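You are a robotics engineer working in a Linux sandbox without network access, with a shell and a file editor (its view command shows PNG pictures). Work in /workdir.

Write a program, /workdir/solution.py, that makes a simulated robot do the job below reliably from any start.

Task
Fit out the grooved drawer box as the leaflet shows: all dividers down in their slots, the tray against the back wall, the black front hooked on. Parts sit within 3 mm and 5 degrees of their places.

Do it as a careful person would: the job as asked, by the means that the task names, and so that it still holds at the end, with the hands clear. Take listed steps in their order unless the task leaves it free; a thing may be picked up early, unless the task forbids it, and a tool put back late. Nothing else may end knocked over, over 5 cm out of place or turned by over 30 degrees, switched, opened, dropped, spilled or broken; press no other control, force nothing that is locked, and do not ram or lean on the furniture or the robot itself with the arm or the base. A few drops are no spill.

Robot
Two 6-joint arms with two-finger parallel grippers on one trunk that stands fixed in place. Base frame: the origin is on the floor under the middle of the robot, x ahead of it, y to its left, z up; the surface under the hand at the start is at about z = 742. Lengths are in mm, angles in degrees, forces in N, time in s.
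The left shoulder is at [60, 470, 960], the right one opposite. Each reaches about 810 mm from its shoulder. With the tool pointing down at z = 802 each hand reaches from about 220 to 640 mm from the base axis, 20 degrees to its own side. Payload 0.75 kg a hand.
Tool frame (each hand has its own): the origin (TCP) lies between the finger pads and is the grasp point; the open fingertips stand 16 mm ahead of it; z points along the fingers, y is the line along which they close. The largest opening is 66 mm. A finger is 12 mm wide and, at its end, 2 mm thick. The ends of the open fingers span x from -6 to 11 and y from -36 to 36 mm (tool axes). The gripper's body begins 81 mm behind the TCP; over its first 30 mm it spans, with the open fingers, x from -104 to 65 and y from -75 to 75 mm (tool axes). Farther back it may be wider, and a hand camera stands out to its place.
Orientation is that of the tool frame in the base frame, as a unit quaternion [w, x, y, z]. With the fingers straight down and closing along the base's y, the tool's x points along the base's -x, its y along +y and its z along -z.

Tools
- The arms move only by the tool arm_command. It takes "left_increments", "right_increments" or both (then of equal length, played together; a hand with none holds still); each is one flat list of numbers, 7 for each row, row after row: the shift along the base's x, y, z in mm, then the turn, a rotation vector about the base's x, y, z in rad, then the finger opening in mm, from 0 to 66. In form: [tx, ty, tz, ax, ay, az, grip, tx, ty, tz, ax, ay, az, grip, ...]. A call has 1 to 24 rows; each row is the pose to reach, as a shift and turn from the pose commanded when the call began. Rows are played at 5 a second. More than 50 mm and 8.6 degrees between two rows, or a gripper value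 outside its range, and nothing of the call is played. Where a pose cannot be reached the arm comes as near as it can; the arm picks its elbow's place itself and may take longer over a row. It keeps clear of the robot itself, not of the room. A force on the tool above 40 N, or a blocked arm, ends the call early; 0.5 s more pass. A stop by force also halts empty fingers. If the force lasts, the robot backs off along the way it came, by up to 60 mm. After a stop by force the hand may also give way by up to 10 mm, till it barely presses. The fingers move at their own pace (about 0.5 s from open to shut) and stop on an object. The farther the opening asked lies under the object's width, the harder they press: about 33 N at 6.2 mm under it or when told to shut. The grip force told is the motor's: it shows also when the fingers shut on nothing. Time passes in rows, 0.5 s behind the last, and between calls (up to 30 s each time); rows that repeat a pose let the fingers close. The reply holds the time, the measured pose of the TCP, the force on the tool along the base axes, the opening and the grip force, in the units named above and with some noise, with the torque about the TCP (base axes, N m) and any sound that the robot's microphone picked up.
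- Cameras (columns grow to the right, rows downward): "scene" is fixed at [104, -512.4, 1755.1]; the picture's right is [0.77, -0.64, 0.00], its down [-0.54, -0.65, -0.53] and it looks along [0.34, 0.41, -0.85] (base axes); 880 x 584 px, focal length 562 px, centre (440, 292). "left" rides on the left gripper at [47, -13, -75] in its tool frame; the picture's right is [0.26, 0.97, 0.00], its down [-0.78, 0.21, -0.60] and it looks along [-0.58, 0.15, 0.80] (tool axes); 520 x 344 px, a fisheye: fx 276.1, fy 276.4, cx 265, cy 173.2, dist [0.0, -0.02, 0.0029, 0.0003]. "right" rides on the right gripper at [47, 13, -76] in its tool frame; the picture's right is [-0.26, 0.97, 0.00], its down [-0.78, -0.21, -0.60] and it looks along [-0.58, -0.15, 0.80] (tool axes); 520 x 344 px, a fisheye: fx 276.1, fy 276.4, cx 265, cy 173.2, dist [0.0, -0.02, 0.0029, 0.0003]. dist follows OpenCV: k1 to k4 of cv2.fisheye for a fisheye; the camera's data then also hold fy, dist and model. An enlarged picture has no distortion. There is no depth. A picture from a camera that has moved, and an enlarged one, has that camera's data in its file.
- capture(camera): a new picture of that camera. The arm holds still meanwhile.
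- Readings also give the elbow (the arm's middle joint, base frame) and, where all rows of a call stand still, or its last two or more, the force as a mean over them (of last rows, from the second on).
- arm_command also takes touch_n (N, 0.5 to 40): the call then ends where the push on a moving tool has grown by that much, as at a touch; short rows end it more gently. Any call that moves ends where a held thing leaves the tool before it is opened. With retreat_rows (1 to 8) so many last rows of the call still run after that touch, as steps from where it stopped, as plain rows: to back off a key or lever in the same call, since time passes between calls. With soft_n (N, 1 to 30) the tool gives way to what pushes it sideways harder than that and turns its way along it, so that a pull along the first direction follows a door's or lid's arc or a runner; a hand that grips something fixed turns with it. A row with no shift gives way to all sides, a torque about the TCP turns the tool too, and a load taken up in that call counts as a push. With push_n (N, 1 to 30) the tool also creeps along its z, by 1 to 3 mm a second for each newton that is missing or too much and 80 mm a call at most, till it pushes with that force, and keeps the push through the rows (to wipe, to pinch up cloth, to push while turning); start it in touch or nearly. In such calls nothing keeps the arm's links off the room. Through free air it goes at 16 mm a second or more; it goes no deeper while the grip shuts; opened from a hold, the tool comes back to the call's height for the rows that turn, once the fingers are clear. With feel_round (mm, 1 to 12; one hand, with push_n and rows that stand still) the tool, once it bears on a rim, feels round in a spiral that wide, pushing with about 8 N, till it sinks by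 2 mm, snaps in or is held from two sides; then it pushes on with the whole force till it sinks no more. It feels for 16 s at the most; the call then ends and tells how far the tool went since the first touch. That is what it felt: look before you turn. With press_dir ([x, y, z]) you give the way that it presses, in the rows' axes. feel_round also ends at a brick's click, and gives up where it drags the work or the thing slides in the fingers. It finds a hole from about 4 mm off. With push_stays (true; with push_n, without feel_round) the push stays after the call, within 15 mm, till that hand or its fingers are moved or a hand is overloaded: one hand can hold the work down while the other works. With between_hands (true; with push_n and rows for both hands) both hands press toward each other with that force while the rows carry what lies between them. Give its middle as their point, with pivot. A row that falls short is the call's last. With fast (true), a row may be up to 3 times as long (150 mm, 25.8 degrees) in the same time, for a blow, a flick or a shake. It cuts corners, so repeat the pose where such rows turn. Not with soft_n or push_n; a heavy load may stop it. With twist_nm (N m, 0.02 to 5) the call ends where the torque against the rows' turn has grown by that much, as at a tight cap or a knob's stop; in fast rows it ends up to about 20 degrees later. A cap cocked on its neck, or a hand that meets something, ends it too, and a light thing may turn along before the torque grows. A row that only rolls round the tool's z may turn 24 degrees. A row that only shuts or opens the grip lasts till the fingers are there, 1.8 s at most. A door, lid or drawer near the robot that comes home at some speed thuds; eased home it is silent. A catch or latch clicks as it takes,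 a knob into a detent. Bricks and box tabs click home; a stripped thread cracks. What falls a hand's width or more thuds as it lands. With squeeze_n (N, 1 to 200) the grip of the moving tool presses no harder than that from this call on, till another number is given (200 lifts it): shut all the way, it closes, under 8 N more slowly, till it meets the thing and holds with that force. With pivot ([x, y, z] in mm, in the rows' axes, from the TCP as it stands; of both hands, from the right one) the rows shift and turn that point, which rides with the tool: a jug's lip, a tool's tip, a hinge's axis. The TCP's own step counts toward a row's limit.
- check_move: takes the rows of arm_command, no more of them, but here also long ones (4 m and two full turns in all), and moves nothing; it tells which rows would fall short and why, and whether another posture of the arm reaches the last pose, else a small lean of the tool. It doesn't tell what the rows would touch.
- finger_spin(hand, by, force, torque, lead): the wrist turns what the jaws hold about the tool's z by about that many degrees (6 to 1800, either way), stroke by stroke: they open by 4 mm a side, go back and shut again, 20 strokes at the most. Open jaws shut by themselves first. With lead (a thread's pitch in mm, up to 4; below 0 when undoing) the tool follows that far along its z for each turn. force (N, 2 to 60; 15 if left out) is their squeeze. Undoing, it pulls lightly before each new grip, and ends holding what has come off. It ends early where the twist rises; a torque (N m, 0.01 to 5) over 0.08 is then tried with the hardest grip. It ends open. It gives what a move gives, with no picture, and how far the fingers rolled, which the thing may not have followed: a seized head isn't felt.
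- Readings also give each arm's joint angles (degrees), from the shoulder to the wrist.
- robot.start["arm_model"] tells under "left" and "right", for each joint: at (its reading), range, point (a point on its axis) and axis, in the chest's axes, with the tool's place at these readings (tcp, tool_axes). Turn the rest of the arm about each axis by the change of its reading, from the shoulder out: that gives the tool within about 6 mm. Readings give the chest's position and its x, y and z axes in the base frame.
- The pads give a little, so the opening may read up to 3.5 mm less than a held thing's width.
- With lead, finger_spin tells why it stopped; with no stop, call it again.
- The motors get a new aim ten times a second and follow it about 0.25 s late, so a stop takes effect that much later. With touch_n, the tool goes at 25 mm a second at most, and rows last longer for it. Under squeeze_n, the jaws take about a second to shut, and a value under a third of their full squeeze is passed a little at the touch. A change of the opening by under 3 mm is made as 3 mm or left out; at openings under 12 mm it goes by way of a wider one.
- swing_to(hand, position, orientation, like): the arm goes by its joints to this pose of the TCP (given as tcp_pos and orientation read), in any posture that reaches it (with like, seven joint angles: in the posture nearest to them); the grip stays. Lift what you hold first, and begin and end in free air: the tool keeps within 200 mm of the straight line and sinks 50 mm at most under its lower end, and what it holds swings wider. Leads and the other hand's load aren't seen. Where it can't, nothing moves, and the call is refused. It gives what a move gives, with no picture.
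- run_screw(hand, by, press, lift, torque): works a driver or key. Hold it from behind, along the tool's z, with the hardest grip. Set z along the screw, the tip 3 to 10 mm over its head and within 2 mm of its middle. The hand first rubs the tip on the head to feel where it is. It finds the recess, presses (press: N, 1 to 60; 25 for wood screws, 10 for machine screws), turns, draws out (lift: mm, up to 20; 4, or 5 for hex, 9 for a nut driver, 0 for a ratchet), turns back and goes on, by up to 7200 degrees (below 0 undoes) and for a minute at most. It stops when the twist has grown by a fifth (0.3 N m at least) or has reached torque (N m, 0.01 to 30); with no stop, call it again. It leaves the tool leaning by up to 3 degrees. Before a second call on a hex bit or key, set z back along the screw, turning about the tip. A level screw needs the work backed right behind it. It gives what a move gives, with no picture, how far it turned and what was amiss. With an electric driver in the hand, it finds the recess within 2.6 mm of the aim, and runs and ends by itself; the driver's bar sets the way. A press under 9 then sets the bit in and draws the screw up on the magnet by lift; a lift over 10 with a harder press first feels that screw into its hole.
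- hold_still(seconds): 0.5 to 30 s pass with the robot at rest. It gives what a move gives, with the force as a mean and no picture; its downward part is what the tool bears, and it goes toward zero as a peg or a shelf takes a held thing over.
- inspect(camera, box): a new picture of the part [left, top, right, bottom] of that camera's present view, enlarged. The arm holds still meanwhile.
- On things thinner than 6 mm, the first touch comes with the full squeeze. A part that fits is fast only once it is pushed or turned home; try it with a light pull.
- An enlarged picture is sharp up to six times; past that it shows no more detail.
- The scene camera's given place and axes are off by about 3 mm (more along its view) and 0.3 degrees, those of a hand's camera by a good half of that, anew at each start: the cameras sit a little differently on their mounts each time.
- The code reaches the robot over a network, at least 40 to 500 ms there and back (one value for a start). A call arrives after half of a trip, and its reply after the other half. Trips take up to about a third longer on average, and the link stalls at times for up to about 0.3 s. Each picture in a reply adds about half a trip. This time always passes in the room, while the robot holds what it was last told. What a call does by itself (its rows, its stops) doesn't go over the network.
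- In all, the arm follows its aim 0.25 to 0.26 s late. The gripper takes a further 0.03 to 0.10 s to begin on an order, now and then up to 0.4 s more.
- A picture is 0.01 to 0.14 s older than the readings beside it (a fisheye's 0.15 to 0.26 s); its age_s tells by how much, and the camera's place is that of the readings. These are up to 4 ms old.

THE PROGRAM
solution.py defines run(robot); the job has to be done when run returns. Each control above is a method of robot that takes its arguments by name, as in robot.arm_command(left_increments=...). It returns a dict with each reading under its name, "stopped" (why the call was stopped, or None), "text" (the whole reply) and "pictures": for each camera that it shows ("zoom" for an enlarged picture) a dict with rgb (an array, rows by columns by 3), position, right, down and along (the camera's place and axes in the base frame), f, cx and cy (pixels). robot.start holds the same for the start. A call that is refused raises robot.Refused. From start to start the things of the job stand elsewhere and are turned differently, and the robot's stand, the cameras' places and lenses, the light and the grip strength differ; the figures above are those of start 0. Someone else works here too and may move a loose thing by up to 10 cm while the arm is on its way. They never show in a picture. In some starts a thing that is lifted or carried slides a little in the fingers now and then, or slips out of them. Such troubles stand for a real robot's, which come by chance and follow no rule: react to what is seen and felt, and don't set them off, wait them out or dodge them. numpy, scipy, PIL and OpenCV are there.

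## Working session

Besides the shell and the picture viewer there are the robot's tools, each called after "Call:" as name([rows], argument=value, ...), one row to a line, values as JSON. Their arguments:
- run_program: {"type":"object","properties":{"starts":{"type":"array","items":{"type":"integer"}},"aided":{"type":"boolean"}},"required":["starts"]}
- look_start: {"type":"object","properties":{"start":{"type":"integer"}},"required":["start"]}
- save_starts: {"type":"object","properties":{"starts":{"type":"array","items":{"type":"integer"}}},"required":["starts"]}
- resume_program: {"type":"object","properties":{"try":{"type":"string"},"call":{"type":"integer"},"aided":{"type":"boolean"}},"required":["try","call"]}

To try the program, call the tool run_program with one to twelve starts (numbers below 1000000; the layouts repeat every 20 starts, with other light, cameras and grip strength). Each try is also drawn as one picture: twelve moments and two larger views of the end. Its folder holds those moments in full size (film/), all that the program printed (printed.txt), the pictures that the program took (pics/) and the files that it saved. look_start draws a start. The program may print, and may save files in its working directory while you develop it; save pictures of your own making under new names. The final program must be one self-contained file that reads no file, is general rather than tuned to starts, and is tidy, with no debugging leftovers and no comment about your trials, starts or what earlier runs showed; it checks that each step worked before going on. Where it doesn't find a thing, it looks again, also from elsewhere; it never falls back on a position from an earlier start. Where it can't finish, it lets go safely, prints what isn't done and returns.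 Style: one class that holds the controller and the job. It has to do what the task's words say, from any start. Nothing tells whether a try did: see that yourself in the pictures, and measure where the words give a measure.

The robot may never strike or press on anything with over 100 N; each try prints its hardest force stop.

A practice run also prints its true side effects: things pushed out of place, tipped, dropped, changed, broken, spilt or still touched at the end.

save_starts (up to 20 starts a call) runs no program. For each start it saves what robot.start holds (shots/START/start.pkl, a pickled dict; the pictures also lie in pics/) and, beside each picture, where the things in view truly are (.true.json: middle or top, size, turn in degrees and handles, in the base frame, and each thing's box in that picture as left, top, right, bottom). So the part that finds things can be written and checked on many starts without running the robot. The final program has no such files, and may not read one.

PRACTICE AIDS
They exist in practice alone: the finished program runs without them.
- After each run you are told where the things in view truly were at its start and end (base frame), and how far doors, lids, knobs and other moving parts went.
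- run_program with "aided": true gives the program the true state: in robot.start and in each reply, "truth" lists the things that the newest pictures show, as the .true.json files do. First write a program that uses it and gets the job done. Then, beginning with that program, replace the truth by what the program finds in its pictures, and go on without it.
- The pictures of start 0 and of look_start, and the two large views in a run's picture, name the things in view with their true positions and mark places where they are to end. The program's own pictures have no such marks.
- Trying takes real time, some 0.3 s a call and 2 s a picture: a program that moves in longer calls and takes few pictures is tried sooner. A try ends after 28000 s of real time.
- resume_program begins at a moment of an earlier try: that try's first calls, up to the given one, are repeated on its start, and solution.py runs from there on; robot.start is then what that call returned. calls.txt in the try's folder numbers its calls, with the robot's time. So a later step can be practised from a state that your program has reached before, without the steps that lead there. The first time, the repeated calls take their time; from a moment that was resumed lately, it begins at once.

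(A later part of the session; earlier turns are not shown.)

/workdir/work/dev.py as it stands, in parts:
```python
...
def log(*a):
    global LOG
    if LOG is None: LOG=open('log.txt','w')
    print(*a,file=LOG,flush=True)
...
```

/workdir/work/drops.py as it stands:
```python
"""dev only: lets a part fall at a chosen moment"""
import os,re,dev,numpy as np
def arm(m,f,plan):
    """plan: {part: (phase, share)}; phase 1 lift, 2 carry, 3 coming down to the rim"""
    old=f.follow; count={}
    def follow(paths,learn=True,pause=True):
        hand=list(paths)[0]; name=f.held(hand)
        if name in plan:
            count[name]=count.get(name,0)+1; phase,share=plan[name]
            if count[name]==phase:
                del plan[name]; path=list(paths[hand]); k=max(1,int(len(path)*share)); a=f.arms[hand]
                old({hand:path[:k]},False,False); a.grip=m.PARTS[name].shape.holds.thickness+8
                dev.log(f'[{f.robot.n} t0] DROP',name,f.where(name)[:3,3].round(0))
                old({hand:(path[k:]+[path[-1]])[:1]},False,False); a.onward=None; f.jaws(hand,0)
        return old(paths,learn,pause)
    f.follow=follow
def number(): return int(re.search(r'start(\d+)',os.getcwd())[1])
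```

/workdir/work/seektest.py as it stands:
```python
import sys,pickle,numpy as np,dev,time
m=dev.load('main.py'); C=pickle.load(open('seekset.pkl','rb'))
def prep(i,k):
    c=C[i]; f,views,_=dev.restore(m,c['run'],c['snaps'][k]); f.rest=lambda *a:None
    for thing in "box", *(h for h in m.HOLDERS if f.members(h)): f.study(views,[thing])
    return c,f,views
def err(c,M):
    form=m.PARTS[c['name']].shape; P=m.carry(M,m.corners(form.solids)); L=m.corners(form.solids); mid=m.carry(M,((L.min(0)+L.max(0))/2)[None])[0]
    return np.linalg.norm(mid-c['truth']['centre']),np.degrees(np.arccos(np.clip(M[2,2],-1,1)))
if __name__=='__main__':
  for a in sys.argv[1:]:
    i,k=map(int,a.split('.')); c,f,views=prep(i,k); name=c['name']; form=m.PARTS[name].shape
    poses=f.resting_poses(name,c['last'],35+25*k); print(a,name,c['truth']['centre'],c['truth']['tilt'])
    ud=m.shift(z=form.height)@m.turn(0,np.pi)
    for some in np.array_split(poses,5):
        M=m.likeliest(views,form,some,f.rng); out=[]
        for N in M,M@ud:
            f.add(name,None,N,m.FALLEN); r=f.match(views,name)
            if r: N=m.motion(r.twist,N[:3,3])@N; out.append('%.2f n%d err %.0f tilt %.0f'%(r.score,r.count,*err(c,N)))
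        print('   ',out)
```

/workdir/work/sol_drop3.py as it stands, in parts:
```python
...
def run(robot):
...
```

```bash
cd /workdir/work; export OMP_NUM_THREADS=1 OPENBLAS_NUM_THREADS=1; (timeout 570 python3 s10.py half=0 > o1 2>&1 &  timeout 570 python3 s10.py half=1 > o2 2>&1; wait); cat o1 o2 | cut -c1-150
```

```text
0.0 long divider 1 90 OK  ['#21 0.59 n317 e2 t90', '#27 0.58 n328 e2 t90', '#7 0.59 n315 e2 t90'] 16.0 2.1
2.0 front 87 OK  ['#26 0.70 n364 e2 t93', '#4 0.70 n364 e2 t87', '#27 0.70 n364 e2 t87'] 19.8 6.1
4.0 long divider 2 90 OK  ['#7 0.60 n405 e4 t90', '#20 0.60 n405 e4 t90', '#6 0.60 n406 e4 t90'] 13.3 1.7
6.0 long divider 1 90 OK  ['#7 0.67 n304 e4 t91', '#14 0.67 n302 e4 t91', '#16 0.66 n302 e4 t91'] 13.2 2.0
8.0 long divider 1 90 OK  ['#6 0.66 n252 e4 t90', '#2 0.59 n251 e3 t100', '#25 0.59 n250 e3 t100'] 15.7 2.0
10.0 front 60 OK  ['#49 0.66 n377 e2 t120', '#13 0.66 n371 e2 t120', '#41 0.66 n370 e2 t120'] 19.5 5.0
13.0 long divider 1 0 OK  ['#6 0.65 n306 e2 t0', '#14 0.64 n320 e2 t0', '#26 0.64 n322 e2 t0'] 14.0 2.1
15.0 front 87 OK  ['#1 0.66 n377 e1 t87', '#7 0.66 n380 e1 t93', '#11 0.65 n387 e1 t93'] 22.7 4.5
17.0 long divider 2 90 OK  ['#21 0.74 n409 e11 t90', '#12 0.74 n405 e11 t91', '#3 0.74 n409 e11 t90'] 14.8 2.5
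19.0 short divider 1 7 OK  ['#47 0.69 n142 e15 t9', '#21 0.67 n137 e15 t9', '#40 0.66 n150 e15 t170'] 8.9 2.9
21.0 tray divider 1 72 OK  ['#26 0.77 n54 e6 t109', '#25 0.77 n54 e6 t71', '#20 0.73 n66 e6 t71'] 9.0 1.6
23.0 long divider 2 84 OK  ['#17 0.69 n367 e3 t84', '#15 0.69 n367 e3 t84', '#5 0.69 n367 e3 t84'] 14.1 2.4
26.0 cross divider 2 90 OK  ['#18 0.69 n336 e4 t89', '#9 0.69 n336 e4 t89', '#1 0.69 n327 e4 t89'] 11.7 2.3
28.0 tray divider 1 90 OK  ['#11 0.74 n108 e2 t90', '#4 0.74 n107 e2 t90', '#19 0.74 n107 e2 t90'] 8.8 1.0
30.0 front 87 OK  ['#13 0.71 n426 e2 t87', '#32 0.71 n426 e2 t93', '#39 0.70 n426 e2 t93'] 19.1 3.7
32.0 long divider 2 0 OK  ['#2 0.68 n421 e4 t0', '#28 0.68 n437 e4 t0', '#22 0.68 n421 e4 t0'] 15.0 2.4
34.0 short divider 2 90 OK  ['#21 0.71 n172 e8 t91', '#25 0.71 n172 e8 t91', '#10 0.71 n172 e8 t91'] 10.1 2.7
36.0 tray divider 1 90 OK  ['#3 0.71 n125 e5 t84', '#17 0.69 n128 e5 t94', '#7 0.67 n141 e5 t96'] 9.2 1.0
38.0 cross divider 1 0 BAD ['#0 0.50 n306 e42 t14', '#29 0.44 n299 e19 t15', '#16 0.43 n293 e17 t15'] 11.7 2.5
40.0 long divider 2 0 OK  ['#10 0.73 n404 e5 t0', '#2 0.73 n395 e5 t0', '#20 0.73 n395 e5 t0'] 13.7 2.4
42.0 cross divider 2 52 OK  ['#3 0.75 n311 e6 t53', '#16 0.75 n311 e6 t53', '#19 0.75 n312 e6 t53'] 11.5 1.5
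44.0 tray 0 OK  ['#6 0.71 n714 e5 t0', '#7 0.71 n714 e5 t0', '#14 0.71 n708 e5 t0'] 20.8 1.7
46.0 front 89 OK  ['#15 0.67 n352 e5 t90', '#10 0.67 n357 e5 t90', '#46 0.67 n357 e5 t90'] 21.3 5.2
22 23
1.0 long divider 2 90 OK  ['#9 0.74 n295 e2 t90', '#11 0.70 n316 e2 t90', '#27 0.69 n314 e2 t90'] 16.6 2.1
3.0 long divider 1 0 OK  ['#28 0.74 n430 e4 t0', '#15 0.74 n430 e4 t0', '#22 0.74 n430 e4 t0'] 14.3 2.4
5.0 front 0 OK  ['#46 0.60 n336 e4 t0', '#2 0.60 n336 e4 t0', '#18 0.60 n337 e4 t0'] 18.9 3.9
7.0 long divider 2 90 OK  ['#8 0.70 n360 e3 t90', '#1 0.70 n358 e3 t90', '#27 0.70 n358 e3 t90'] 13.1 2.3
9.0 long divider 2 0 OK  ['#26 0.71 n373 e3 t0', '#22 0.71 n374 e3 t0', '#8 0.71 n380 e3 t0'] 13.5 2.4
11.0 long divider 1 128 OK  ['#23 0.57 n295 e6 t128', '#17 0.57 n295 e6 t128', '#19 0.57 n291 e6 t128'] 13.7 2.0
14.0 long divider 2 90 OK  ['#21 0.66 n411 e2 t90', '#19 0.66 n409 e2 t91', '#10 0.66 n405 e2 t91'] 15.6 2.5
16.0 long divider 1 90 OK  ['#26 0.74 n429 e9 t90', '#10 0.74 n429 e9 t90', '#21 0.74 n429 e9 t90'] 16.0 3.0
18.0 cross divider 1 90 OK  ['#2 0.79 n300 e12 t90', '#4 0.79 n297 e12 t90', '#20 0.79 n301 e12 t90'] 14.9 2.5
20.0 short divider 2 0 BAD ['#0 0.35 n152 e59 t2', '#22 0.35 n142 e29 t104', '#24 0.34 n142 e29 t104'] 9.6 4.1
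22.0 long divider 1 90 OK  ['#24 0.65 n239 e4 t85', '#27 0.65 n240 e4 t83', '#21 0.65 n237 e4 t83'] 16.8 2.2
24.0 cross divider 1 90 OK  ['#4 0.66 n316 e4 t86', '#21 0.65 n322 e4 t86', '#12 0.66 n300 e4 t86'] 14.0 2.6
27.0 short divider 1 90 OK  ['#25 0.75 n197 e4 t90', '#17 0.76 n171 e4 t90', '#2 0.73 n223 e4 t90'] 9.8 2.8
29.0 tray divider 2 90 OK  ['#9 0.72 n144 e2 t90', '#15 0.72 n144 e2 t90', '#14 0.72 n144 e2 t90'] 8.4 1.2
31.0 long divider 1 132 OK  ['#10 0.57 n299 e11 t161', '#8 0.55 n296 e11 t161', '#25 0.52 n326 e13 t19'] 14.6 2.3
33.0 short divider 1 88 OK  ['#14 0.79 n171 e5 t88', '#29 0.79 n171 e5 t88', '#21 0.79 n171 e5 t88'] 11.5 2.4
35.0 tray 0 OK  ['#8 0.67 n299 e6 t0', '#14 0.66 n301 e6 t0', '#2 0.66 n302 e6 t0'] 18.1 1.8
37.0 long divider 2 0 OK  ['#5 0.69 n285 e5 t1', '#29 0.68 n290 e5 t1', '#14 0.68 n288 e5 t1'] 14.0 2.3
39.0 cross divider 1 90 OK  ['#23 0.69 n255 e6 t91', '#2 0.68 n259 e6 t91', '#15 0.68 n259 e6 t91'] 12.2 2.1
41.0 cross divider 1 13 OK  ['#22 0.82 n318 e5 t13', '#25 0.82 n318 e5 t13', '#14 0.81 n318 e5 t13'] 12.5 2.0
43.0 short divider 1 0 OK  ['#10 0.67 n158 e7 t6', '#45 0.67 n158 e7 t6', '#6 0.67 n157 e6 t6'] 10.0 3.5
45.0 tray divider 1 90 OK  ['#22 0.80 n107 e5 t90', '#4 0.80 n107 e5 t90', '#10 0.80 n107 e5 t90'] 8.4 1.1
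21 22
```

```bash
cd /workdir/work; python3 - <<'EOF'
import pickle,numpy as np
from seektest import *
for i in (20,38,12,25):
    c=C[i]; print(i,c['run'],c['name'],c['snaps'],c['truth'] and (c['truth']['centre'],c['truth']['yaw'],c['truth']['tilt']),c['last'][:3,3].round(0))
    import subprocess; print(subprocess.run(f"grep 'seek ->' /workdir/runs/{c['run']}/log.txt",shell=True,capture_output=True,text=True).stdout)
EOF
cat sol_drop3.py; cat sol_dev.py; cat dig.sh
```

```text
20 035_start212 short divider 2 [825] ([568.0, 526.0, 769.0], 4.0, 0) [566. 529. 804.]
   seek -> box long divider 1 [516. 212. 830.] tilt 90 truth long divider [524.0, 209.0, 830.0] 90 4.1s
   seek -> box long divider 2 [559. 384. 764.] tilt 90 truth long divider [569.0, 379.0, 765.0] 90 3.7s
   seek -> box long divider 2 [565. 350. 765.] tilt 91 truth long divider [576.0, 346.0, 765.0] 90 6.9s
   seek -> box cross divider 1 [540. 374. 764.] tilt 90 truth cross divider [551.0, 369.0, 765.0] 90 5.8s
   seek -> box short divider 1 [549. 484. 778.] tilt 11 truth short divider [558.0, 486.0, 769.0] 0 3.5s
   seek -> divider rack None [554. 531. 769.] tilt 0 truth short divider [555.0, 526.0, 769.0] 0 3.3s

38 035_start216 cross divider 1 [302] ([508.0, 345.0, 769.0], -7.0, 0) [509. 347. 792.]
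   seek -> box long divider 2 [485. 231. 760.] tilt 1 truth long divider [480.0, 231.0, 761.0] 0 4.0s
   seek -> divider rack None [513. 345. 769.] tilt 0 truth cross divider [508.0, 345.0, 769.0] 0 3.3s
   seek -> box cross divider 1 [513. 362. 766.] tilt 91 truth cross divider [508.0, 360.0, 765.0] 90 3.4s
   seek -> box cross divider 1 [513. 358. 765.] tilt 90 truth cross divider [508.0, 357.0, 765.0] 90 4.0s
   seek -> box cross divider 1 [514. 358. 765.] tilt 90 truth cross divider [509.0, 357.0, 765.0] 90 5.1s
   seek -> box cross divider 1 [513. 358. 765.] tilt 90 truth cross divider [509.0, 357.0, 765.0] 90 4.8s
   seek -> box cross divider 1 [514. 358. 767.] tilt 90 truth cross divider [509.0, 357.0, 765.0] 90 5.3s
   seek -> box cross divider 1 [514. 359. 765.] tilt 90 truth cross divider [509.0, 358.0, 765.0] 90 4.8s
   seek -> box cross divider 1 [514. 359. 765.] tilt 90 truth cross divider [510.0, 358.0, 765.0] 90 4.8s
   seek -> box cross divider 1 [515. 359. 765.] tilt 90 truth cross divider [510.0, 358.0, 765.0] 90 5.2s
   seek -> box cross divider 1 [515. 360. 766.] tilt 90 truth cross divider [511.0, 359.0, 765.0] 90 5.0s
   seek -> box cross divider 1 [520. 392. 811.] tilt 11 truth cross divider [514.0, 387.0, 769.0] 0 4.4s

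12 029_start196 long divider 2 [172] ([480.0, 229.0, 755.0], -7.0, 128) [505. 299. 811.]
   seek -> box True [524. 318. 765.] tilt 90 truth long divider [518.0, 318.0, 765.0] 90 5.9s

25 035_start213 cross divider 1 [1104] ([575.0, 399.0, 765.0], -4.0, 90) [496. 408. 790.]
   seek -> box long divider 1 [457. 169. 804.] tilt 90 truth long divider [461.0, 169.0, 802.0] 90 7.9s
   seek -> box long divider 2 [473. 159. 808.] tilt 84 truth long divider [476.0, 158.0, 808.0] 84 3.7s
   seek -> box cross divider 1 [574. 417. 767.] tilt 86 truth cross divider [578.0, 415.0, 765.0] 90 5.4s
   seek -> box cross divider 1 [573. 412. 765.] tilt 90 truth cross divider [576.0, 410.0, 765.0] 90 4.6s
   seek -> box cross divider 1 [572. 407. 766.] tilt 86 truth cross divider [576.0, 405.0, 765.0] 90 5.1s
   seek -> box cross divider 1 [572. 407. 765.] tilt 90 truth cross divider [576.0, 405.0, 765.0] 90 4.9s
   seek -> box cross divider 1 [573. 405. 765.] tilt 90 truth cross divider [576.0, 405.0, 765.0] 90 5.2s
   seek -> box cross divider 1 [573. 402. 766.] tilt 90 truth cross divider [576.0, 401.0, 765.0] 90 7.3s
   seek -> box cross divider 1 [574. 400. 765.] tilt 90 truth cross divider [576.0, 401.0, 765.0] 90 4.9s
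   seek -> box cross divider 1 [572. 401. 765.] tilt 90 truth cross divider [575.0, 399.0, 765.0] 90 5.0s
   seek -> box cross divider 1 [572. 400. 765.] tilt 90 truth cross divider [575.0, 399.0, 765.0] 90 4.7s
   seek -> box cross divider 1 [573. 399. 765.] tilt 90 truth cross divider [575.0, 399.0, 765.0] 90 4.1s
   seek -> box cross divider 1 [573. 399. 765.] tilt 88 truth cross divider [575.0, 399.0, 765.0] 90 4.6s
   seek -> box cross divider 2 [585. 458. 766.] tilt 89 truth cross divider [589.0, 457.0, 765.0] 90 4.2s
   seek -> box short divider 1 [595. 498. 766.] tilt 90 truth short divider [599.0, 498.0, 765.0] 90 4.5s
   seek -> box short divider 1 [595. 492. 765.] tilt 90 truth short divider [599.0, 491.0, 765.0] 90 3.4s
   seek -> box short divider 1 [595. 488. 765.] tilt 90 truth short divider [598.0, 486.0, 765.0] 90 4.4s
   seek -> box short divider 1 [595. 489. 765.] tilt 90 truth short divider [599.0, 490.0, 765.0] 90 3.4s
   seek -> box short divider 1 [596. 491. 765.] tilt 90 truth short divider [599.0, 491.0, 765.0] 90 3.5s
   seek -> box short divider 1 [595. 485. 765.] tilt 90 truth short divider [598.0, 486.0, 765.0] 90 3.3s
   seek -> box short divider 1 [594. 484. 765.] tilt 88 truth short divider [598.0, 483.0, 765.0] 90 3.7s
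   seek -> box short divider 1 [594. 482. 765.] tilt 90 truth short divider [597.0, 480.0, 765.0] 90 3.9s
   seek -> box short divider 1 [593. 480. 765.] tilt 90 truth short divider [597.0, 480.0, 765.0] 90 3.4s
   seek -> box short divider 1 [592. 479. 766.] tilt 90 truth short divider [591.0, 480.0, 769.0] 0 4.5s
   seek -> box tray divider 1 [ 418. -391.  743.] tilt 90 truth tray divider [417.0, -392.0, 743.0] 90 4.2s
   seek -> box tray divider 2 [ 371. -325.  760.] tilt 91 truth tray divider [372.0, -325.0, 758.0] 90 4.4s
   seek -> box front [ 475. -310.  773.] tilt 87 truth hook-on drawer front [475.0, -312.0, 774.0] 87 5.4s

import sys; sys.path.insert(0,'/workdir/work')
import dev, drops, numpy as np
def run(robot):
    m,f=dev.start(robot); n=drops.number(); rng=np.random.default_rng(n); pick=f.pick
    kinds={name:rng.choice(['lift','carry','none'],p=[.5,.25,.25]) for name in m.PARTS} if n>211 else {}
    todo={k for k,v in kinds.items() if v=='lift'}
    def staged(name):
        hand=pick(name)
        if hand and name in todo and not f.fallen:
            todo.remove(name); M=f.where(name); a=f.arms[hand]
            side=rng.choice([-1,1])*rng.uniform(4,14)*(2 if name=='front' else 1)
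            f.glide(hand,M@m.shift(rng.normal(0,8),side,0)@m.turn(0,rng.normal(0,6)*m.DEG)@m.turn(2,rng.normal(0,2)*m.DEG)@m.inverse(M)@f.where(hand))
            dev.log(f'[{f.robot.n} t0] DROP lift',name,round(side))
            a.grip=m.PARTS[name].shape.holds.thickness+10; f.play({hand:[m.joints(hand,a.command)]*2}); f.jaws(hand,0); f.rest()
        return hand
    f.pick=staged
    drops.arm(m,f,{k:(2,rng.uniform(.1,.6)) for k,v in kinds.items() if v=='carry'})
    try: f.work()
    finally: dev.state(m,f)
import sys; sys.path.insert(0,'/workdir/work')
import dev, numpy as np
def run(robot):
    m,f=dev.start(robot)
    try: f.work()
    finally: dev.state(m,f)
# dig.sh RUN: digest of recovery steps
grep -E "DROP|FAIL|seek|any_grip|STOPPED|bearing|make_room|nudge|drag|hand_over|meeting|jaws|REFUSED|\] place" ../runs/$1/log.txt | cut -c1-${2:-150}
```

```bash
cd /workdir/work; sed -i 's/not f.fallen:/not f.frames[name].fallen:/' sol_drop3.py; grep -n "fallen" drops.py sol_*.py | cut -c1-120; cp sol_drop3.py ../solution.py; cp -r src src_037
```

```text
sol_drop3.py:9:        if hand and name in todo and not f.frames[name].fallen:
```

Call:
run_program(starts=[203,211,212,213,214,215,216,217], aided=true)

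```text
start 203: the program ran to its end; ended at 1498 s after 772 calls; force stops 0; side effects: none; picture: runs/037_start203/film.png
truly, at the start (base frame, mm): grooved drawer box middle [491.0, -2.0, 784.0], turned -173.0 degrees; long divider middle [493.0, 236.0, 769.0], turned 9.0 degrees; cross divider middle [481.0, 319.0, 769.0], turned 9.0 degrees; short divider middle [468.0, 402.0, 769.0], turned 9.0 degrees; long divider middle [487.0, 278.0, 769.0], turned 9.0 degrees; cross divider middle [474.0, 361.0, 769.0], turned 9.0 degrees; short divider middle [462.0, 444.0, 769.0], turned 9.0 degrees; top tray middle [558.0, -384.0, 755.0], turned -93.0 degrees; tray divider middle [353.0, -406.0, 761.0], turned -6.0 degrees; tray divider middle [349.0, -450.0, 761.0], turned -6.0 degrees; hook-on drawer front middle [457.0, -274.0, 805.0], turned -90.0 degrees; divider holder middle [478.0, 340.0, 751.0], turned -81.0 degrees; front holder middle [457.0, -275.0, 754.0], turned -90.0 degrees; small holder middle [351.0, -428.0, 747.0], turned -96.0 degrees
truly, at the end (base frame, mm): grooved drawer box middle [401.0, -48.0, 784.0], turned 168.0 degrees; long divider middle [409.0, -12.0, 771.0], turned -12.0 degrees; cross divider middle [307.0, -28.0, 771.0], turned -102.0 degrees; short divider middle [441.0, -16.0, 771.0], turned 78.0 degrees; long divider middle [393.0, -85.0, 771.0], turned -12.0 degrees; cross divider middle [370.0, -42.0, 771.0], turned -102.0 degrees; short divider middle [486.0, -109.0, 771.0], turned -103.0 degrees; top tray middle [298.0, -26.0, 807.0], turned -12.0 degrees; tray divider middle [306.0, 9.0, 809.0], turned -13.0 degrees; tray divider middle [291.0, -59.0, 809.0], turned -12.0 degrees; hook-on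 drawer front middle [580.0, -87.0, 801.0], turned 168.0 degrees; small holder middle [351.0, -428.0, 747.0], turned -96.0 degrees; spare hinge pack middle [470.0, -635.0, 750.0], turned -10.0 degrees; white mailer left inner wall middle [450.0, -746.0, 741.0], turned to 0.0 degrees (shut 90.0, open 0.0); white mailer left front ear middle [353.0, -820.0, 741.0], turned to -0.0 degrees (shut 90.0, open 0.0); white mailer left wall top middle [450.0, -780.0, 741.0], turned to 0.0 degrees (shut 90.0, open 0.0)
truly, parts that move: white mailer left inner wall turns from 90 (shut) to 0 (open) degrees: 0 at the start, 0 to 0 on the way, 0 at the end; white mailer left wall top turns from 90 (shut) to 0 (open) degrees: 0 at the start, 0 to 0 on the way, 0 at the end; white mailer left front ear turns from 90 (shut) to 0 (open) degrees: -0 at the start, -0 to -0 on the way, -0 at the end
All parts are fitted.

start 211: the program ran to its end; ended at 1939 s after 903 calls; force stops 0; side effects: none; picture: runs/037_start211/film.png
truly, at the start (base frame, mm): grooved drawer box middle [476.0, -121.0, 784.0], turned -86.0 degrees; long divider middle [447.0, 155.0, 769.0], turned 14.0 degrees; cross divider middle [427.0, 236.0, 769.0], turned 14.0 degrees; short divider middle [406.0, 318.0, 769.0], turned 14.0 degrees; long divider middle [437.0, 196.0, 769.0], turned 14.0 degrees; cross divider middle [417.0, 277.0, 769.0], turned 14.0 degrees; short divider middle [396.0, 359.0, 769.0], turned 14.0 degrees; top tray middle [540.0, -530.0, 755.0], turned -108.0 degrees; tray divider middle [299.0, -538.0, 761.0], turned 36.0 degrees; tray divider middle [325.0, -574.0, 761.0], turned 36.0 degrees; hook-on drawer front middle [443.0, -386.0, 805.0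], turned -88.0 degrees; divider holder middle [422.0, 257.0, 751.0], turned -76.0 degrees; front holder middle [443.0, -387.0, 754.0], turned -88.0 degrees; drawer leaflet middle [747.0, -107.0, 873.0], turned -89.0 degrees
truly, at the end (base frame, mm): grooved drawer box middle [415.0, -85.0, 784.0], turned 127.0 degrees; long divider middle [445.0, -63.0, 771.0], turned -53.0 degrees; cross divider middle [358.0, -8.0, 771.0], turned -143.0 degrees; short divider middle [467.0, -86.0, 771.0], turned 37.0 degrees; long divider middle [385.0, -107.0, 771.0], turned -53.0 degrees; cross divider middle [396.0, -59.0, 771.0], turned -143.0 degrees; short divider middle [441.0, -186.0, 771.0], turned -143.0 degrees; top tray middle [353.0, 0.0, 807.0], turned -53.0 degrees; tray divider middle [382.0, 21.0, 809.0], turned 127.0 degrees; tray divider middle [326.0, -21.0, 809.0], turned 127.0 degrees; hook-on drawer front middle [524.0, -232.0, 801.0], turned 127.0 degrees; small holder middle [314.0, -558.0, 747.0], turned -53.0 degrees; spare hinge pack middle [420.0, -735.0, 750.0], turned -10.0 degrees; divider holder middle [422.0, 257.0, 751.0], turned -76.0 degrees
truly, parts that move: white mailer left inner wall turns from 90 (shut) to 0 (open) degrees: 0 at the start, 0 to 0 on the way, 0 at the end; white mailer left front ear turns from 90 (shut) to 0 (open) degrees: -0 at the start, -0 to -0 on the way, -0 at the end; white mailer left wall top turns from 90 (shut) to 0 (open) degrees: 0 at the start, 0 to 0 on the way, 0 at the end
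All parts are fitted.

start 212: the program ran to its end; ended at 3129 s after 1323 calls; force stops 0; side effects: none; picture: runs/037_start212/film.png
truly, at the start (base frame, mm): grooved drawer box middle [550.0, 36.0, 784.0], turned 60.0 degrees; long divider middle [571.0, 319.0, 769.0], turned 5.0 degrees; cross divider middle [565.0, 403.0, 769.0], turned 5.0 degrees; short divider middle [558.0, 487.0, 769.0], turned 5.0 degrees; long divider middle [568.0, 361.0, 769.0], turned 5.0 degrees; cross divider middle [561.0, 445.0, 769.0], turned 5.0 degrees; short divider middle [555.0, 529.0, 769.0], turned 5.0 degrees; top tray middle [593.0, -394.0, 755.0], turned -91.0 degrees; tray divider middle [405.0, -358.0, 761.0], turned 3.0 degrees; tray divider middle [408.0, -402.0, 761.0], turned 3.0 degrees; hook-on drawer front middle [489.0, -236.0, 805.0], turned -88.0 degrees; front holder middle [489.0, -237.0, 754.0], turned -88.0 degrees; divider holder middle [563.0, 424.0, 751.0], turned -85.0 degrees
truly, at the end (base frame, mm): grooved drawer box middle [455.0, 61.0, 784.0], turned -96.0 degrees; long divider middle [418.0, 64.0, 771.0], turned -96.0 degrees; cross divider middle [446.0, -35.0, 771.0], turned -5.0 degrees; short divider middle [417.0, 97.0, 771.0], turned 175.0 degrees; long divider middle [492.0, 58.0, 771.0], turned 84.0 degrees; cross divider middle [452.0, 29.0, 771.0], turned 175.0 degrees; short divider middle [504.0, 153.0, 771.0], turned -6.0 degrees; top tray middle [444.0, -44.0, 807.0], turned -96.0 degrees; tray divider middle [480.0, -47.0, 809.0], turned 84.0 degrees; tray divider middle [437.0, -197.0, 747.0], turned 2.0 degrees; hook-on drawer front middle [489.0, -236.0, 805.0], turned -88.0 degrees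; white mailer left front ear middle [403.0, -770.0, 741.0], turned to -0.0 degrees (shut 90.0, open 0.0); divider holder middle [563.0, 424.0, 751.0], turned -85.0 degrees; white mailer left inner wall middle [500.0, -696.0, 741.0], turned to 0.0 degrees (shut 90.0, open 0.0); white mailer left wall top middle [500.0, -730.0, 741.0], turned to 0.0 degrees (shut 90.0, open 0.0); spare hinge pack middle [520.0, -585.0, 750.0], turned -10.0 degrees
truly, parts that move: white mailer left inner wall turns from 90 (shut) to 0 (open) degrees: 0 at the start, 0 to 0 on the way, 0 at the end; white mailer left front ear turns from 90 (shut) to 0 (open) degrees: -0 at the start, -0 to -0 on the way, -0 at the end; white mailer left wall top turns from 90 (shut) to 0 (open) degrees: 0 at the start, 0 to 0 on the way, 0 at the end; white mailer left outer wall turns from 90 (shut) to 0 (open) degrees: 0 at the start, 0 to 0 on the way, 0 at the end; white mailer front wall turns from 90 (shut) to 0 (open) degrees: 0 at the start, 0 to 0 on the way, 0 at the end
The long divider 1 slipped out of the fingers.
The long divider 2 slipped out of the fingers.
The cross divider 1 slipped out of the fingers.
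The cross divider 2 slipped out of the fingers.
The short divider 1 slipped out of the fingers.
The short divider 2 slipped out of the fingers.
The tray divider 1 slipped out of the fingers.
Stopped: no hand can get at the tray divider 2 where it lies.
Not fitted: tray divider 2, front

start 213: the program ran to its end; ended at 3409 s after 1281 calls; force stops 0; side effects: none; picture: runs/037_start213/film.png
truly, at the start (base frame, mm): grooved drawer box middle [507.0, 81.0, 784.0], turned -168.0 degrees; long divider middle [570.0, 315.0, 769.0], turned -7.0 degrees; cross divider middle [580.0, 398.0, 769.0], turned -7.0 degrees; short divider middle [591.0, 482.0, 769.0], turned -7.0 degrees; long divider middle [575.0, 357.0, 769.0], turned -7.0 degrees; cross divider middle [586.0, 440.0, 769.0], turned -7.0 degrees; short divider middle [596.0, 523.0, 769.0], turned -7.0 degrees; top tray middle [573.0, -392.0, 755.0], turned 103.0 degrees; tray divider middle [363.0, -326.0, 761.0], turned 14.0 degrees; tray divider middle [373.0, -369.0, 761.0], turned 14.0 degrees; hook-on drawer front middle [507.0, -233.0, 805.0], turned -95.0 degrees; front holder middle [507.0, -234.0, 754.0], turned -95.0 degrees; small holder middle [368.0, -347.0, 747.0], turned -76.0 degrees; divider holder middle [583.0, 419.0, 751.0], turned -97.0 degrees
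truly, at the end (base frame, mm): grooved drawer box middle [414.0, -58.0, 784.0], turned 1.0 degrees; long divider middle [415.0, -95.0, 771.0], turned -179.0 degrees; cross divider middle [446.0, -57.0, 771.0], turned -89.0 degrees; short divider middle [383.0, -99.0, 771.0], turned -89.0 degrees; long divider middle [414.0, -21.0, 771.0], turned -179.0 degrees; cross divider middle [510.0, -56.0, 771.0], turned 91.0 degrees; short divider middle [317.0, -19.0, 771.0], turned 91.0 degrees; top tray middle [519.0, -55.0, 807.0], turned -179.0 degrees; tray divider middle [520.0, -89.0, 809.0], turned -179.0 degrees; tray divider middle [518.0, -20.0, 809.0], turned 1.0 degrees; hook-on drawer front middle [231.0, -62.0, 801.0], turned 1.0 degrees; white mailer left front ear middle [353.0, -770.0, 741.0], turned to -0.0 degrees (shut 90.0, open 0.0); white mailer front wall middle [352.0, -905.0, 741.0], turned to 0.0 degrees (shut 90.0, open 0.0); white mailer left outer wall middle [450.0, -765.0, 741.0], turned to 0.0 degrees (shut 90.0, open 0.0); white mailer left wall top middle [450.0, -730.0, 741.0], turned to 0.0 degrees (shut 90.0, open 0.0); white mailer middle [450.0, -905.0, 741.0], turned -90.0 degrees
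truly, parts that move: white mailer left inner wall turns from 90 (shut) to 0 (open) degrees: 0 at the start, 0 to 0 on the way, 0 at the end; white mailer left wall top turns from 90 (shut) to 0 (open) degrees: 0 at the start, 0 to 0 on the way, 0 at the end; white mailer left front ear turns from 90 (shut) to 0 (open) degrees: -0 at the start, -0 to -0 on the way, -0 at the end; white mailer left outer wall turns from 90 (shut) to 0 (open) degrees: 0 at the start, 0 to 0 on the way, 0 at the end; white mailer front wall turns from 90 (shut) to 0 (open) degrees: 0 at the start, 0 to 0 on the way, 0 at the end; white mailer left back ear turns from 90 (shut) to 0 (open) degrees: 0 at the start, 0 to 0 on the way, 0 at the end
The long divider 1 slipped out of the fingers.
The long divider 2 slipped out of the fingers.
The cross divider 1 slipped out of the fingers.
The short divider 1 slipped out of the fingers.
The tray divider 1 slipped out of the fingers.
The tray divider 2 slipped out of the fingers.
The front slipped out of the fingers.
All parts are fitted.

start 214: the program ran to its end; ended at 4498 s after 1541 calls; force stops 0; side effects: none; picture: runs/037_start214/film.png
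truly, at the start (base frame, mm): grooved drawer box middle [447.0, -89.0, 784.0], turned 3.0 degrees; long divider middle [421.0, 214.0, 769.0], turned -7.0 degrees; cross divider middle [431.0, 297.0, 769.0], turned -7.0 degrees; short divider middle [441.0, 381.0, 769.0], turned -7.0 degrees; long divider middle [426.0, 255.0, 769.0], turned -7.0 degrees; cross divider middle [436.0, 339.0, 769.0], turned -7.0 degrees; short divider middle [446.0, 422.0, 769.0], turned -7.0 degrees; top tray middle [562.0, -474.0, 755.0], turned -91.0 degrees; tray divider middle [329.0, -460.0, 761.0], turned -23.0 degrees; tray divider middle [312.0, -500.0, 761.0], turned -23.0 degrees; hook-on drawer front middle [405.0, -334.0, 805.0], turned -84.0 degrees; divider holder middle [433.0, 318.0, 751.0], turned -97.0 degrees; front holder middle [405.0, -335.0, 754.0], turned -84.0 degrees
truly, at the end (base frame, mm): grooved drawer box middle [408.0, -145.0, 784.0], turned 4.0 degrees; long divider middle [412.0, -182.0, 771.0], turned 4.0 degrees; cross divider middle [505.0, -138.0, 771.0], turned -86.0 degrees; short divider middle [380.0, -187.0, 771.0], turned -87.0 degrees; long divider middle [406.0, -107.0, 771.0], turned -176.0 degrees; cross divider middle [441.0, -142.0, 771.0], turned -86.0 degrees; short divider middle [310.0, -110.0, 771.0], turned 94.0 degrees; top tray middle [511.0, -137.0, 807.0], turned 4.0 degrees; tray divider middle [513.0, -171.0, 809.0], turned 4.0 degrees; tray divider middle [508.0, -102.0, 809.0], turned 4.0 degrees; hook-on drawer front middle [297.0, -173.0, 826.0], turned 4.0 degrees; small holder middle [321.0, -480.0, 747.0], turned -113.0 degrees; divider holder middle [437.0, 285.0, 751.0], turned -96.0 degrees; spare hinge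 pack middle [420.0, -685.0, 750.0], turned -10.0 degrees; white mailer left inner wall middle [400.0, -796.0, 741.0], turned to 0.0 degrees (shut 90.0, open 0.0)
truly, parts that move: white mailer left inner wall turns from 90 (shut) to 0 (open) degrees: 0 at the start, 0 to 0 on the way, 0 at the end; white mailer left front ear turns from 90 (shut) to 0 (open) degrees: -0 at the start, -0 to -0 on the way, -0 at the end; white mailer left wall top turns from 90 (shut) to 0 (open) degrees: 0 at the start, 0 to 0 on the way, 0 at the end; white mailer left outer wall turns from 90 (shut) to 0 (open) degrees: 0 at the start, 0 to 0 on the way, 0 at the end
The long divider 1 slipped out of the fingers.
The long divider 2 slipped out of the fingers.
The cross divider 1 slipped out of the fingers.
The short divider 1 slipped out of the fingers.
The tray divider 1 slipped out of the fingers.
The tray divider 2 slipped out of the fingers.
The front slipped out of the fingers.
Stopped: the front did not go in.
Not fitted: front

start 215: the program ran to its end; ended at 1801 s after 855 calls; force stops 0; side effects: none; picture: runs/037_start215/film.png
truly, at the start (base frame, mm): grooved drawer box middle [517.0, -114.0, 784.0], turned -175.0 degrees; long divider middle [577.0, 162.0, 769.0], turned -4.0 degrees; cross divider middle [583.0, 246.0, 769.0], turned -4.0 degrees; short divider middle [589.0, 330.0, 769.0], turned -4.0 degrees; long divider middle [580.0, 204.0, 769.0], turned -4.0 degrees; cross divider middle [586.0, 288.0, 769.0], turned -4.0 degrees; short divider middle [591.0, 372.0, 769.0], turned -4.0 degrees; top tray middle [635.0, -517.0, 755.0], turned -94.0 degrees; tray divider middle [432.0, -526.0, 761.0], turned -29.0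 degrees; tray divider middle [410.0, -564.0, 761.0], turned -29.0 degrees; hook-on drawer front middle [484.0, -386.0, 805.0], turned -93.0 degrees; front holder middle [484.0, -387.0, 754.0], turned -93.0 degrees
truly, at the end (base frame, mm): grooved drawer box middle [420.0, -129.0, 784.0], turned -74.0 degrees; long divider middle [384.0, -139.0, 771.0], turned -74.0 degrees; cross divider middle [446.0, -221.0, 771.0], turned 16.0 degrees; short divider middle [372.0, -109.0, 771.0], turned -164.0 degrees; long divider middle [456.0, -119.0, 771.0], turned -75.0 degrees; cross divider middle [428.0, -160.0, 771.0], turned 15.0 degrees; short divider middle [434.0, -26.0, 771.0], turned 16.0 degrees; top tray middle [606.0, -599.0, 755.0], turned -89.0 degrees; tray divider middle [432.0, -526.0, 761.0], turned -29.0 degrees; tray divider middle [410.0, -564.0, 761.0], turned -29.0 degrees; hook-on drawer front middle [484.0, -386.0, 805.0], turned -93.0 degrees; small holder middle [421.0, -545.0, 747.0], turned -119.0 degrees; spare hinge pack middle [470.0, -735.0, 750.0], turned -10.0 degrees; white mailer left front ear middle [353.0, -920.0, 741.0], turned to -0.0 degrees (shut 90.0, open 0.0); white mailer left inner wall middle [450.0, -846.0, 741.0], turned to 0.0 degrees (shut 90.0, open 0.0)
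truly, parts that move: white mailer left inner wall turns from 90 (shut) to 0 (open) degrees: 0 at the start, 0 to 0 on the way, 0 at the end; white mailer left front ear turns from 90 (shut) to 0 (open) degrees: -0 at the start, -0 to -0 on the way, -0 at the end; white mailer left wall top turns from 90 (shut) to 0 (open) degrees: 0 at the start, 0 to 0 on the way, 0 at the end; white mailer left outer wall turns from 90 (shut) to 0 (open) degrees: 0 at the start, 0 to 0 on the way, 0 at the end
The long divider 2 slipped out of the fingers.
The short divider 1 slipped out of the fingers.
The short divider 2 slipped out of the fingers.
The tray slipped out of the fingers.
Stopped: the tray cannot be made out in the hand.
Not fitted: tray, tray divider 1, tray divider 2, front

start 216: the program ran to its end; ended at 6898 s after 2957 calls; force stops 0; side effects: none; picture: runs/037_start216/film.png
truly, at the start (base frame, mm): grooved drawer box middle [495.0, 10.0, 784.0], turned 170.0 degrees; long divider middle [497.0, 261.0, 769.0], turned -7.0 degrees; cross divider middle [507.0, 344.0, 769.0], turned -7.0 degrees; short divider middle [518.0, 428.0, 769.0], turned -7.0 degrees; long divider middle [502.0, 303.0, 769.0], turned -7.0 degrees; cross divider middle [513.0, 386.0, 769.0], turned -7.0 degrees; short divider middle [523.0, 469.0, 769.0], turned -7.0 degrees; top tray middle [625.0, -431.0, 755.0], turned -95.0 degrees; tray divider middle [409.0, -418.0, 761.0], turned 33.0 degrees; tray divider middle [433.0, -454.0, 761.0], turned 33.0 degrees; hook-on drawer front middle [429.0, -294.0, 805.0], turned -92.0 degrees; front holder middle [429.0, -295.0, 754.0], turned -92.0 degrees; small holder middle [421.0, -436.0, 747.0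], turned -57.0 degrees; divider holder middle [510.0, 365.0, 751.0], turned -97.0 degrees
truly, at the end (base frame, mm): grooved drawer box middle [404.0, 56.0, 784.0], turned -170.0 degrees; long divider middle [398.0, 92.0, 771.0], turned 10.0 degrees; cross divider middle [309.0, 39.0, 771.0], turned -80.0 degrees; short divider middle [429.0, 101.0, 791.0], turned 100.0 degrees; long divider middle [410.0, 19.0, 771.0], turned 10.0 degrees; cross divider middle [372.0, 50.0, 771.0], turned 100.0 degrees; short divider middle [523.0, 469.0, 769.0], turned -7.0 degrees; top tray middle [625.0, -431.0, 755.0], turned -95.0 degrees; tray divider middle [409.0, -418.0, 761.0], turned 33.0 degrees; tray divider middle [433.0, -454.0, 761.0], turned 33.0 degrees; hook-on drawer front middle [429.0, -294.0, 805.0], turned -92.0 degrees; small holder middle [421.0, -436.0, 747.0], turned -57.0 degrees; spare hinge pack middle [470.0, -635.0, 750.0], turned -10.0 degrees; white mailer left inner wall middle [450.0, -746.0, 741.0], turned to 0.0 degrees (shut 90.0, open 0.0); white mailer left front ear middle [353.0, -820.0, 741.0], turned to -0.0 degrees (shut 90.0, open 0.0); white mailer left wall top middle [450.0, -780.0, 741.0], turned to 0.0 degrees (shut 90.0, open 0.0)
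truly, parts that move: white mailer left inner wall turns from 90 (shut) to 0 (open) degrees: 0 at the start, 0 to 0 on the way, 0 at the end; white mailer left wall top turns from 90 (shut) to 0 (open) degrees: 0 at the start, 0 to 0 on the way, 0 at the end; white mailer left front ear turns from 90 (shut) to 0 (open) degrees: -0 at the start, -0 to -0 on the way, -0 at the end
The long divider 2 slipped out of the fingers.
The cross divider 1 slipped out of the fingers.
The cross divider 2 slipped out of the fingers.
The short divider 1 slipped out of the fingers.
Stopped: the short divider 1 did not go in.
Not fitted: short divider 1, short divider 2, tray, tray divider 1, tray divider 2, front

start 217: the program ran to its end; ended at 2600 s after 1077 calls; force stops 0; side effects: none; picture: runs/037_start217/film.png
truly, at the start (base frame, mm): grooved drawer box middle [459.0, -69.0, 784.0], turned -55.0 degrees; long divider middle [491.0, 196.0, 769.0], turned -7.0 degrees; cross divider middle [501.0, 279.0, 769.0], turned -7.0 degrees; short divider middle [510.0, 363.0, 769.0], turned -7.0 degrees; long divider middle [496.0, 238.0, 769.0], turned -7.0 degrees; cross divider middle [505.0, 321.0, 769.0], turned -7.0 degrees; short divider middle [515.0, 404.0, 769.0], turned -7.0 degrees; top tray middle [529.0, -480.0, 755.0], turned -87.0 degrees; tray divider middle [324.0, -442.0, 761.0], turned -16.0 degrees; tray divider middle [312.0, -484.0, 761.0], turned -16.0 degrees; hook-on drawer front middle [437.0, -357.0, 805.0], turned -90.0 degrees; divider holder middle [503.0, 300.0, 751.0], turned -97.0 degrees; front holder middle [437.0, -358.0, 754.0], turned -90.0 degrees
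truly, at the end (base frame, mm): grooved drawer box middle [434.0, -87.0, 784.0], turned -65.0 degrees; long divider middle [400.0, -102.0, 771.0], turned -65.0 degrees; cross divider middle [474.0, -174.0, 771.0], turned 25.0 degrees; short divider middle [384.0, -75.0, 771.0], turned -156.0 degrees; long divider middle [467.0, -71.0, 771.0], turned -65.0 degrees; cross divider middle [447.0, -116.0, 771.0], turned -155.0 degrees; short divider middle [431.0, 17.0, 771.0], turned 24.0 degrees; top tray middle [478.0, -182.0, 807.0], turned 115.0 degrees; tray divider middle [446.0, -196.0, 809.0], turned 115.0 degrees; tray divider middle [510.0, -168.0, 809.0], turned 115.0 degrees; hook-on drawer front middle [358.0, 80.0, 801.0], turned -65.0 degrees; white mailer left front ear middle [303.0, -870.0, 741.0], turned to -0.0 degrees (shut 90.0, open 0.0); small holder middle [319.0, -462.0, 747.0], turned -105.0 degrees; spare hinge pack middle [420.0, -685.0, 750.0], turned -10.0 degrees; white mailer left inner wall middle [400.0, -796.0, 741.0], turned to 0.0 degrees (shut 90.0, open 0.0); divider holder middle [503.0, 300.0, 751.0], turned -97.0 degrees
truly, parts that move: white mailer left inner wall turns from 90 (shut) to 0 (open) degrees: 0 at the start, 0 to 0 on the way, 0 at the end; white mailer left wall top turns from 90 (shut) to 0 (open) degrees: 0 at the start, 0 to 0 on the way, 0 at the end; white mailer left front ear turns from 90 (shut) to 0 (open) degrees: -0 at the start, -0 to -0 on the way, -0 at the end; white mailer left outer wall turns from 90 (shut) to 0 (open) degrees: 0 at the start, 0 to 0 on the way, 0 at the end
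The long divider 2 slipped out of the fingers.
The cross divider 1 slipped out of the fingers.
The cross divider 2 slipped out of the fingers.
The short divider 1 slipped out of the fingers.
The tray slipped out of the fingers.
The tray divider 1 slipped out of the fingers.
The front slipped out of the fingers.
All parts are fitted.
```

```bash
cd /workdir/work; for r in 203 211; do echo "== $r"; bash dig.sh 037_start$r | grep -vE "jaws|drag|place" | head -30; done; echo "== 212"; bash dig.sh 037_start212 | tail -32
```

```text
== 203
== 211
== 212
[1012 t2332] place tray
[1012 t2332] drag 17 to [427. -59.] 0
    [1033] jaws left 11.8 22.9N
    [1041] jaws right 11.8 23.0N
   drag -> None 3.7s
    [1064] jaws right 7.6 23.5N
[1121 t2547] place tray divider 1
    [1135] jaws right 5.0 23.2N
[1138 t0] DROP tray divider 1 [ 495. -210.  943.]
[1142 t2600] seek tray divider 1
   seek -> box True [ 432. -195.  747.] tilt 70 truth tray divider [437.0, -197.0, 747.0] 71 31.0s
   any_grip None
[1165 t2672] make_room tray divider 1
[1165 t2672] drag 9 to [431.  39.] 12
    [1182] jaws left 11.8 23.2N
    [1188] jaws right 11.8 22.6N
   drag -> None 2.5s
[1197 t2754] seek tray divider 1
   seek -> box True [ 431. -195.  748.] tilt 109 truth tray divider [437.0, -197.0, 747.0] 71 16.3s
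   any_grip None
[1210 t2796] make_room tray divider 1
[1210 t2796] drag 23 to [433.  62.] -99
    [1227] jaws left 11.8 23.3N
    [1233] jaws right 11.8 23.3N
   drag -> None 4.5s
    [1258] jaws right 5.0 23.1N
[1304 t3028] place tray divider 2
[1304 t3028] seek tray divider 2
   seek -> box True [ 431. -195.  747.] tilt 72 truth tray divider [437.0, -197.0, 747.0] 71 17.5s
   any_grip None
[1315 t3058] make_room tray divider 2
[1315 t3058] nudge tray divider 2
```

```bash
cd /workdir/work; echo "== 214"; bash dig.sh 037_start214 | awk '/place front/{p=1} p' | head -70; echo "== 215"; bash dig.sh 037_start215 | tail -14
```

```text
== 214
[1185 t2928] place front
    [1199] jaws right 18.8 20.4N
[1201 t0] DROP front [ 333. -237.  880.]
[1205 t2968] seek front
   seek -> box True [ 298. -182.  829.] tilt 85 truth hook-on drawer front [294.0, -181.0, 828.0] 85 35.9s
   any_grip None
[1215 t2996] make_room front
[1215 t2996] nudge front
   bearing right tip [-0.  9. 58.] z [ 0.   -1.   -0.09] slide [ 15. -19.   0.] 1.0s
    [1221] jaws right 0.0 14.1N
    [1224] jaws right 0.0 14.0N
[1226 t3052] seek front
   seek -> box True [ 302. -182.  828.] tilt 86 truth hook-on drawer front [299.0, -181.0, 827.0] 86 37.3s
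[1237 t3087] seek front
   seek -> box True [ 302. -182.  828.] tilt 87 truth hook-on drawer front [299.0, -181.0, 827.0] 86 30.1s
   any_grip None
[1243 t3128] make_room front
[1243 t3128] nudge front
   bearing right tip [-0.  9. 58.] z [ 0.   -1.   -0.06] slide [ 14. -20.   0.] 0.8s
    [1249] jaws right 0.0 14.4N
    [1252] jaws right 0.0 14.5N
[1254 t3186] seek front
   seek -> box True [ 302. -182.  828.] tilt 86 truth hook-on drawer front [299.0, -181.0, 827.0] 86 34.2s
   any_grip None
[1261 t3204] make_room front
[1261 t3204] nudge front
   bearing right tip [-0.  9. 58.] z [ 0.   -1.   -0.07] slide [ 14. -20.   0.] 0.8s
    [1267] jaws right 0.0 14.1N
    [1270] jaws right 0.0 14.9N
[1272 t3262] seek front
   seek -> box True [ 302. -182.  828.] tilt 86 truth hook-on drawer front [299.0, -181.0, 827.0] 86 30.2s
[1280 t3283] seek front
   seek -> box True [ 302. -181.  828.] tilt 86 truth hook-on drawer front [299.0, -181.0, 827.0] 86 32.3s
   any_grip None
[1288 t3333] make_room front
[1288 t3333] nudge front
   bearing right tip [-0.  9. 58.] z [ 0.   -1.   -0.07] slide [-20. -14.   0.] 0.8s
    [1294] jaws right 0.0 16.0N
    [1297] jaws right 0.0 15.9N
[1299 t3390] seek front
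   seek -> box True [ 294. -186.  829.] tilt 86 truth hook-on drawer front [293.0, -185.0, 827.0] 86 35.6s
   any_grip None
[1309 t3421] make_room front
[1309 t3421] nudge front
   bearing right tip [-0.  9. 58.] z [ 0.   -1.   -0.08] slide [21. 12.  0.] 1.6s
    [1318] jaws right 0.0 15.4N
    [1321] jaws right 0.0 16.1N
[1323 t3493] seek front
   seek -> box True [ 300. -179.  827.] tilt 85 truth hook-on drawer front [299.0, -180.0, 827.0] 86 31.6s
[1333 t3524] seek front
   seek -> box True [ 300. -179.  827.] tilt 85 truth hook-on drawer front [299.0, -180.0, 827.0] 86 34.7s
   any_grip None
[1341 t3577] make_room front
[1341 t3577] nudge front
   bearing right tip [-0.  9. 58.] z [-0.   -1.   -0.08] slide [ 7. 23.  0.] 0.8s
    [1347] jaws right 0.0 14.4N
    [1350] jaws right 0.0 14.4N
[1352 t3635] seek front
   seek -> box True [ 300. -178.  827.] tilt 85 truth hook-on drawer front [299.0, -180.0, 827.0] 86 33.3s
   any_grip None
[1362 t3668] make_room front
[1362 t3668] nudge front
   bearing right tip [-0.  9. 58.] z [-0.   -1.   -0.09] slide [ 7. 23.  0.] 0.6s
    [1368] jaws right 0.0 15.7N
    [1371] jaws right 0.0 16.2N
[1373 t3724] seek front
   seek -> box True [ 300. -177.  827.] tilt 85 truth hook-on drawer front [299.0, -180.0, 827.0] 86 26.6s
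[1382 t3752] seek front
   seek -> box True [ 300. -177.  827.] tilt 85 truth hook-on drawer front [299.0, -180.0, 827.0] 86 29.0s
   any_grip None
== 215
[698 t1468] place tray
[698 t1468] drag 15 to [ 433. -123.] -55
    [715] jaws left 11.8 33.0N
    [721] jaws right 11.8 33.7N
   drag -> None 3.6s
[731 t1528] drag 5 to [ 421. -133.] -76
    [747] jaws left 11.8 32.9N
    [755] jaws right 11.8 33.2N
   drag -> None 2.0s
    [777] jaws right 7.4 33.1N
[779 t0] DROP lift tray 9
[783 t1616] seek tray
   seek -> None False [ 622. -511.  755.] tilt 0 truth top tray [625.0, -506.0, 755.0] 0 27.3s
    [805] jaws right 7.4 33.0N
```

```bash
cd /workdir/work; echo "== 216"; bash dig.sh 037_start216 | awk '/place short divider 1/{p=1} p' | head -50
```

```text
== 216
[510 t1306] place short divider 1
    [521] jaws left 5.0 24.7N
[526 t0] DROP short divider 1 [499. 287. 869.]
[530 t1370] seek short divider 1
   seek -> box True [510. 264. 757.] tilt 99 truth short divider [505.0, 264.0, 757.0] 84 25.2s
   any_grip left cost 4.7 tip [42.  2. 21.] z [ 0.  1. -0.] w 42.0 1.7s
    [559] jaws left 41.0 25.2N
[560 t1476] hand_over short divider 1 left
   meeting at [347. -57. 979.] tip [-21.   0.  23.] z [ 0.64  0.   -0.77] w 6.0 tools [-0.35 -0.61 -0.71] [ 0.35  0.61 -0.71] 1.2s
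   meeting at [347. -57. 979.] tip [-21.   0.  23.] z [ 0.64  0.   -0.77] w 6.0 tools [-0.31 -0.62 -0.72] [ 0.35  0.61 -0.71] 1.0s
    [588] jaws right 5.2 25.2N
   hand_over -> right 9.4s
    [792] jaws left 5.0 24.9N
    [973] jaws left 5.0 24.9N
    [1158] jaws left 5.0 25.0N
    [1333] jaws left 5.0 25.0N
    [1518] jaws left 5.0 25.1N
    [1684] jaws left 5.0 25.2N
    [1867] jaws left 5.0 24.8N
    [2067] jaws left 5.0 24.9N
    [2250] jaws left 5.0 25.0N
    [2431] jaws left 5.0 24.9N
    [2610] jaws left 5.0 24.9N
    [2779] jaws left 5.0 25.3N
```

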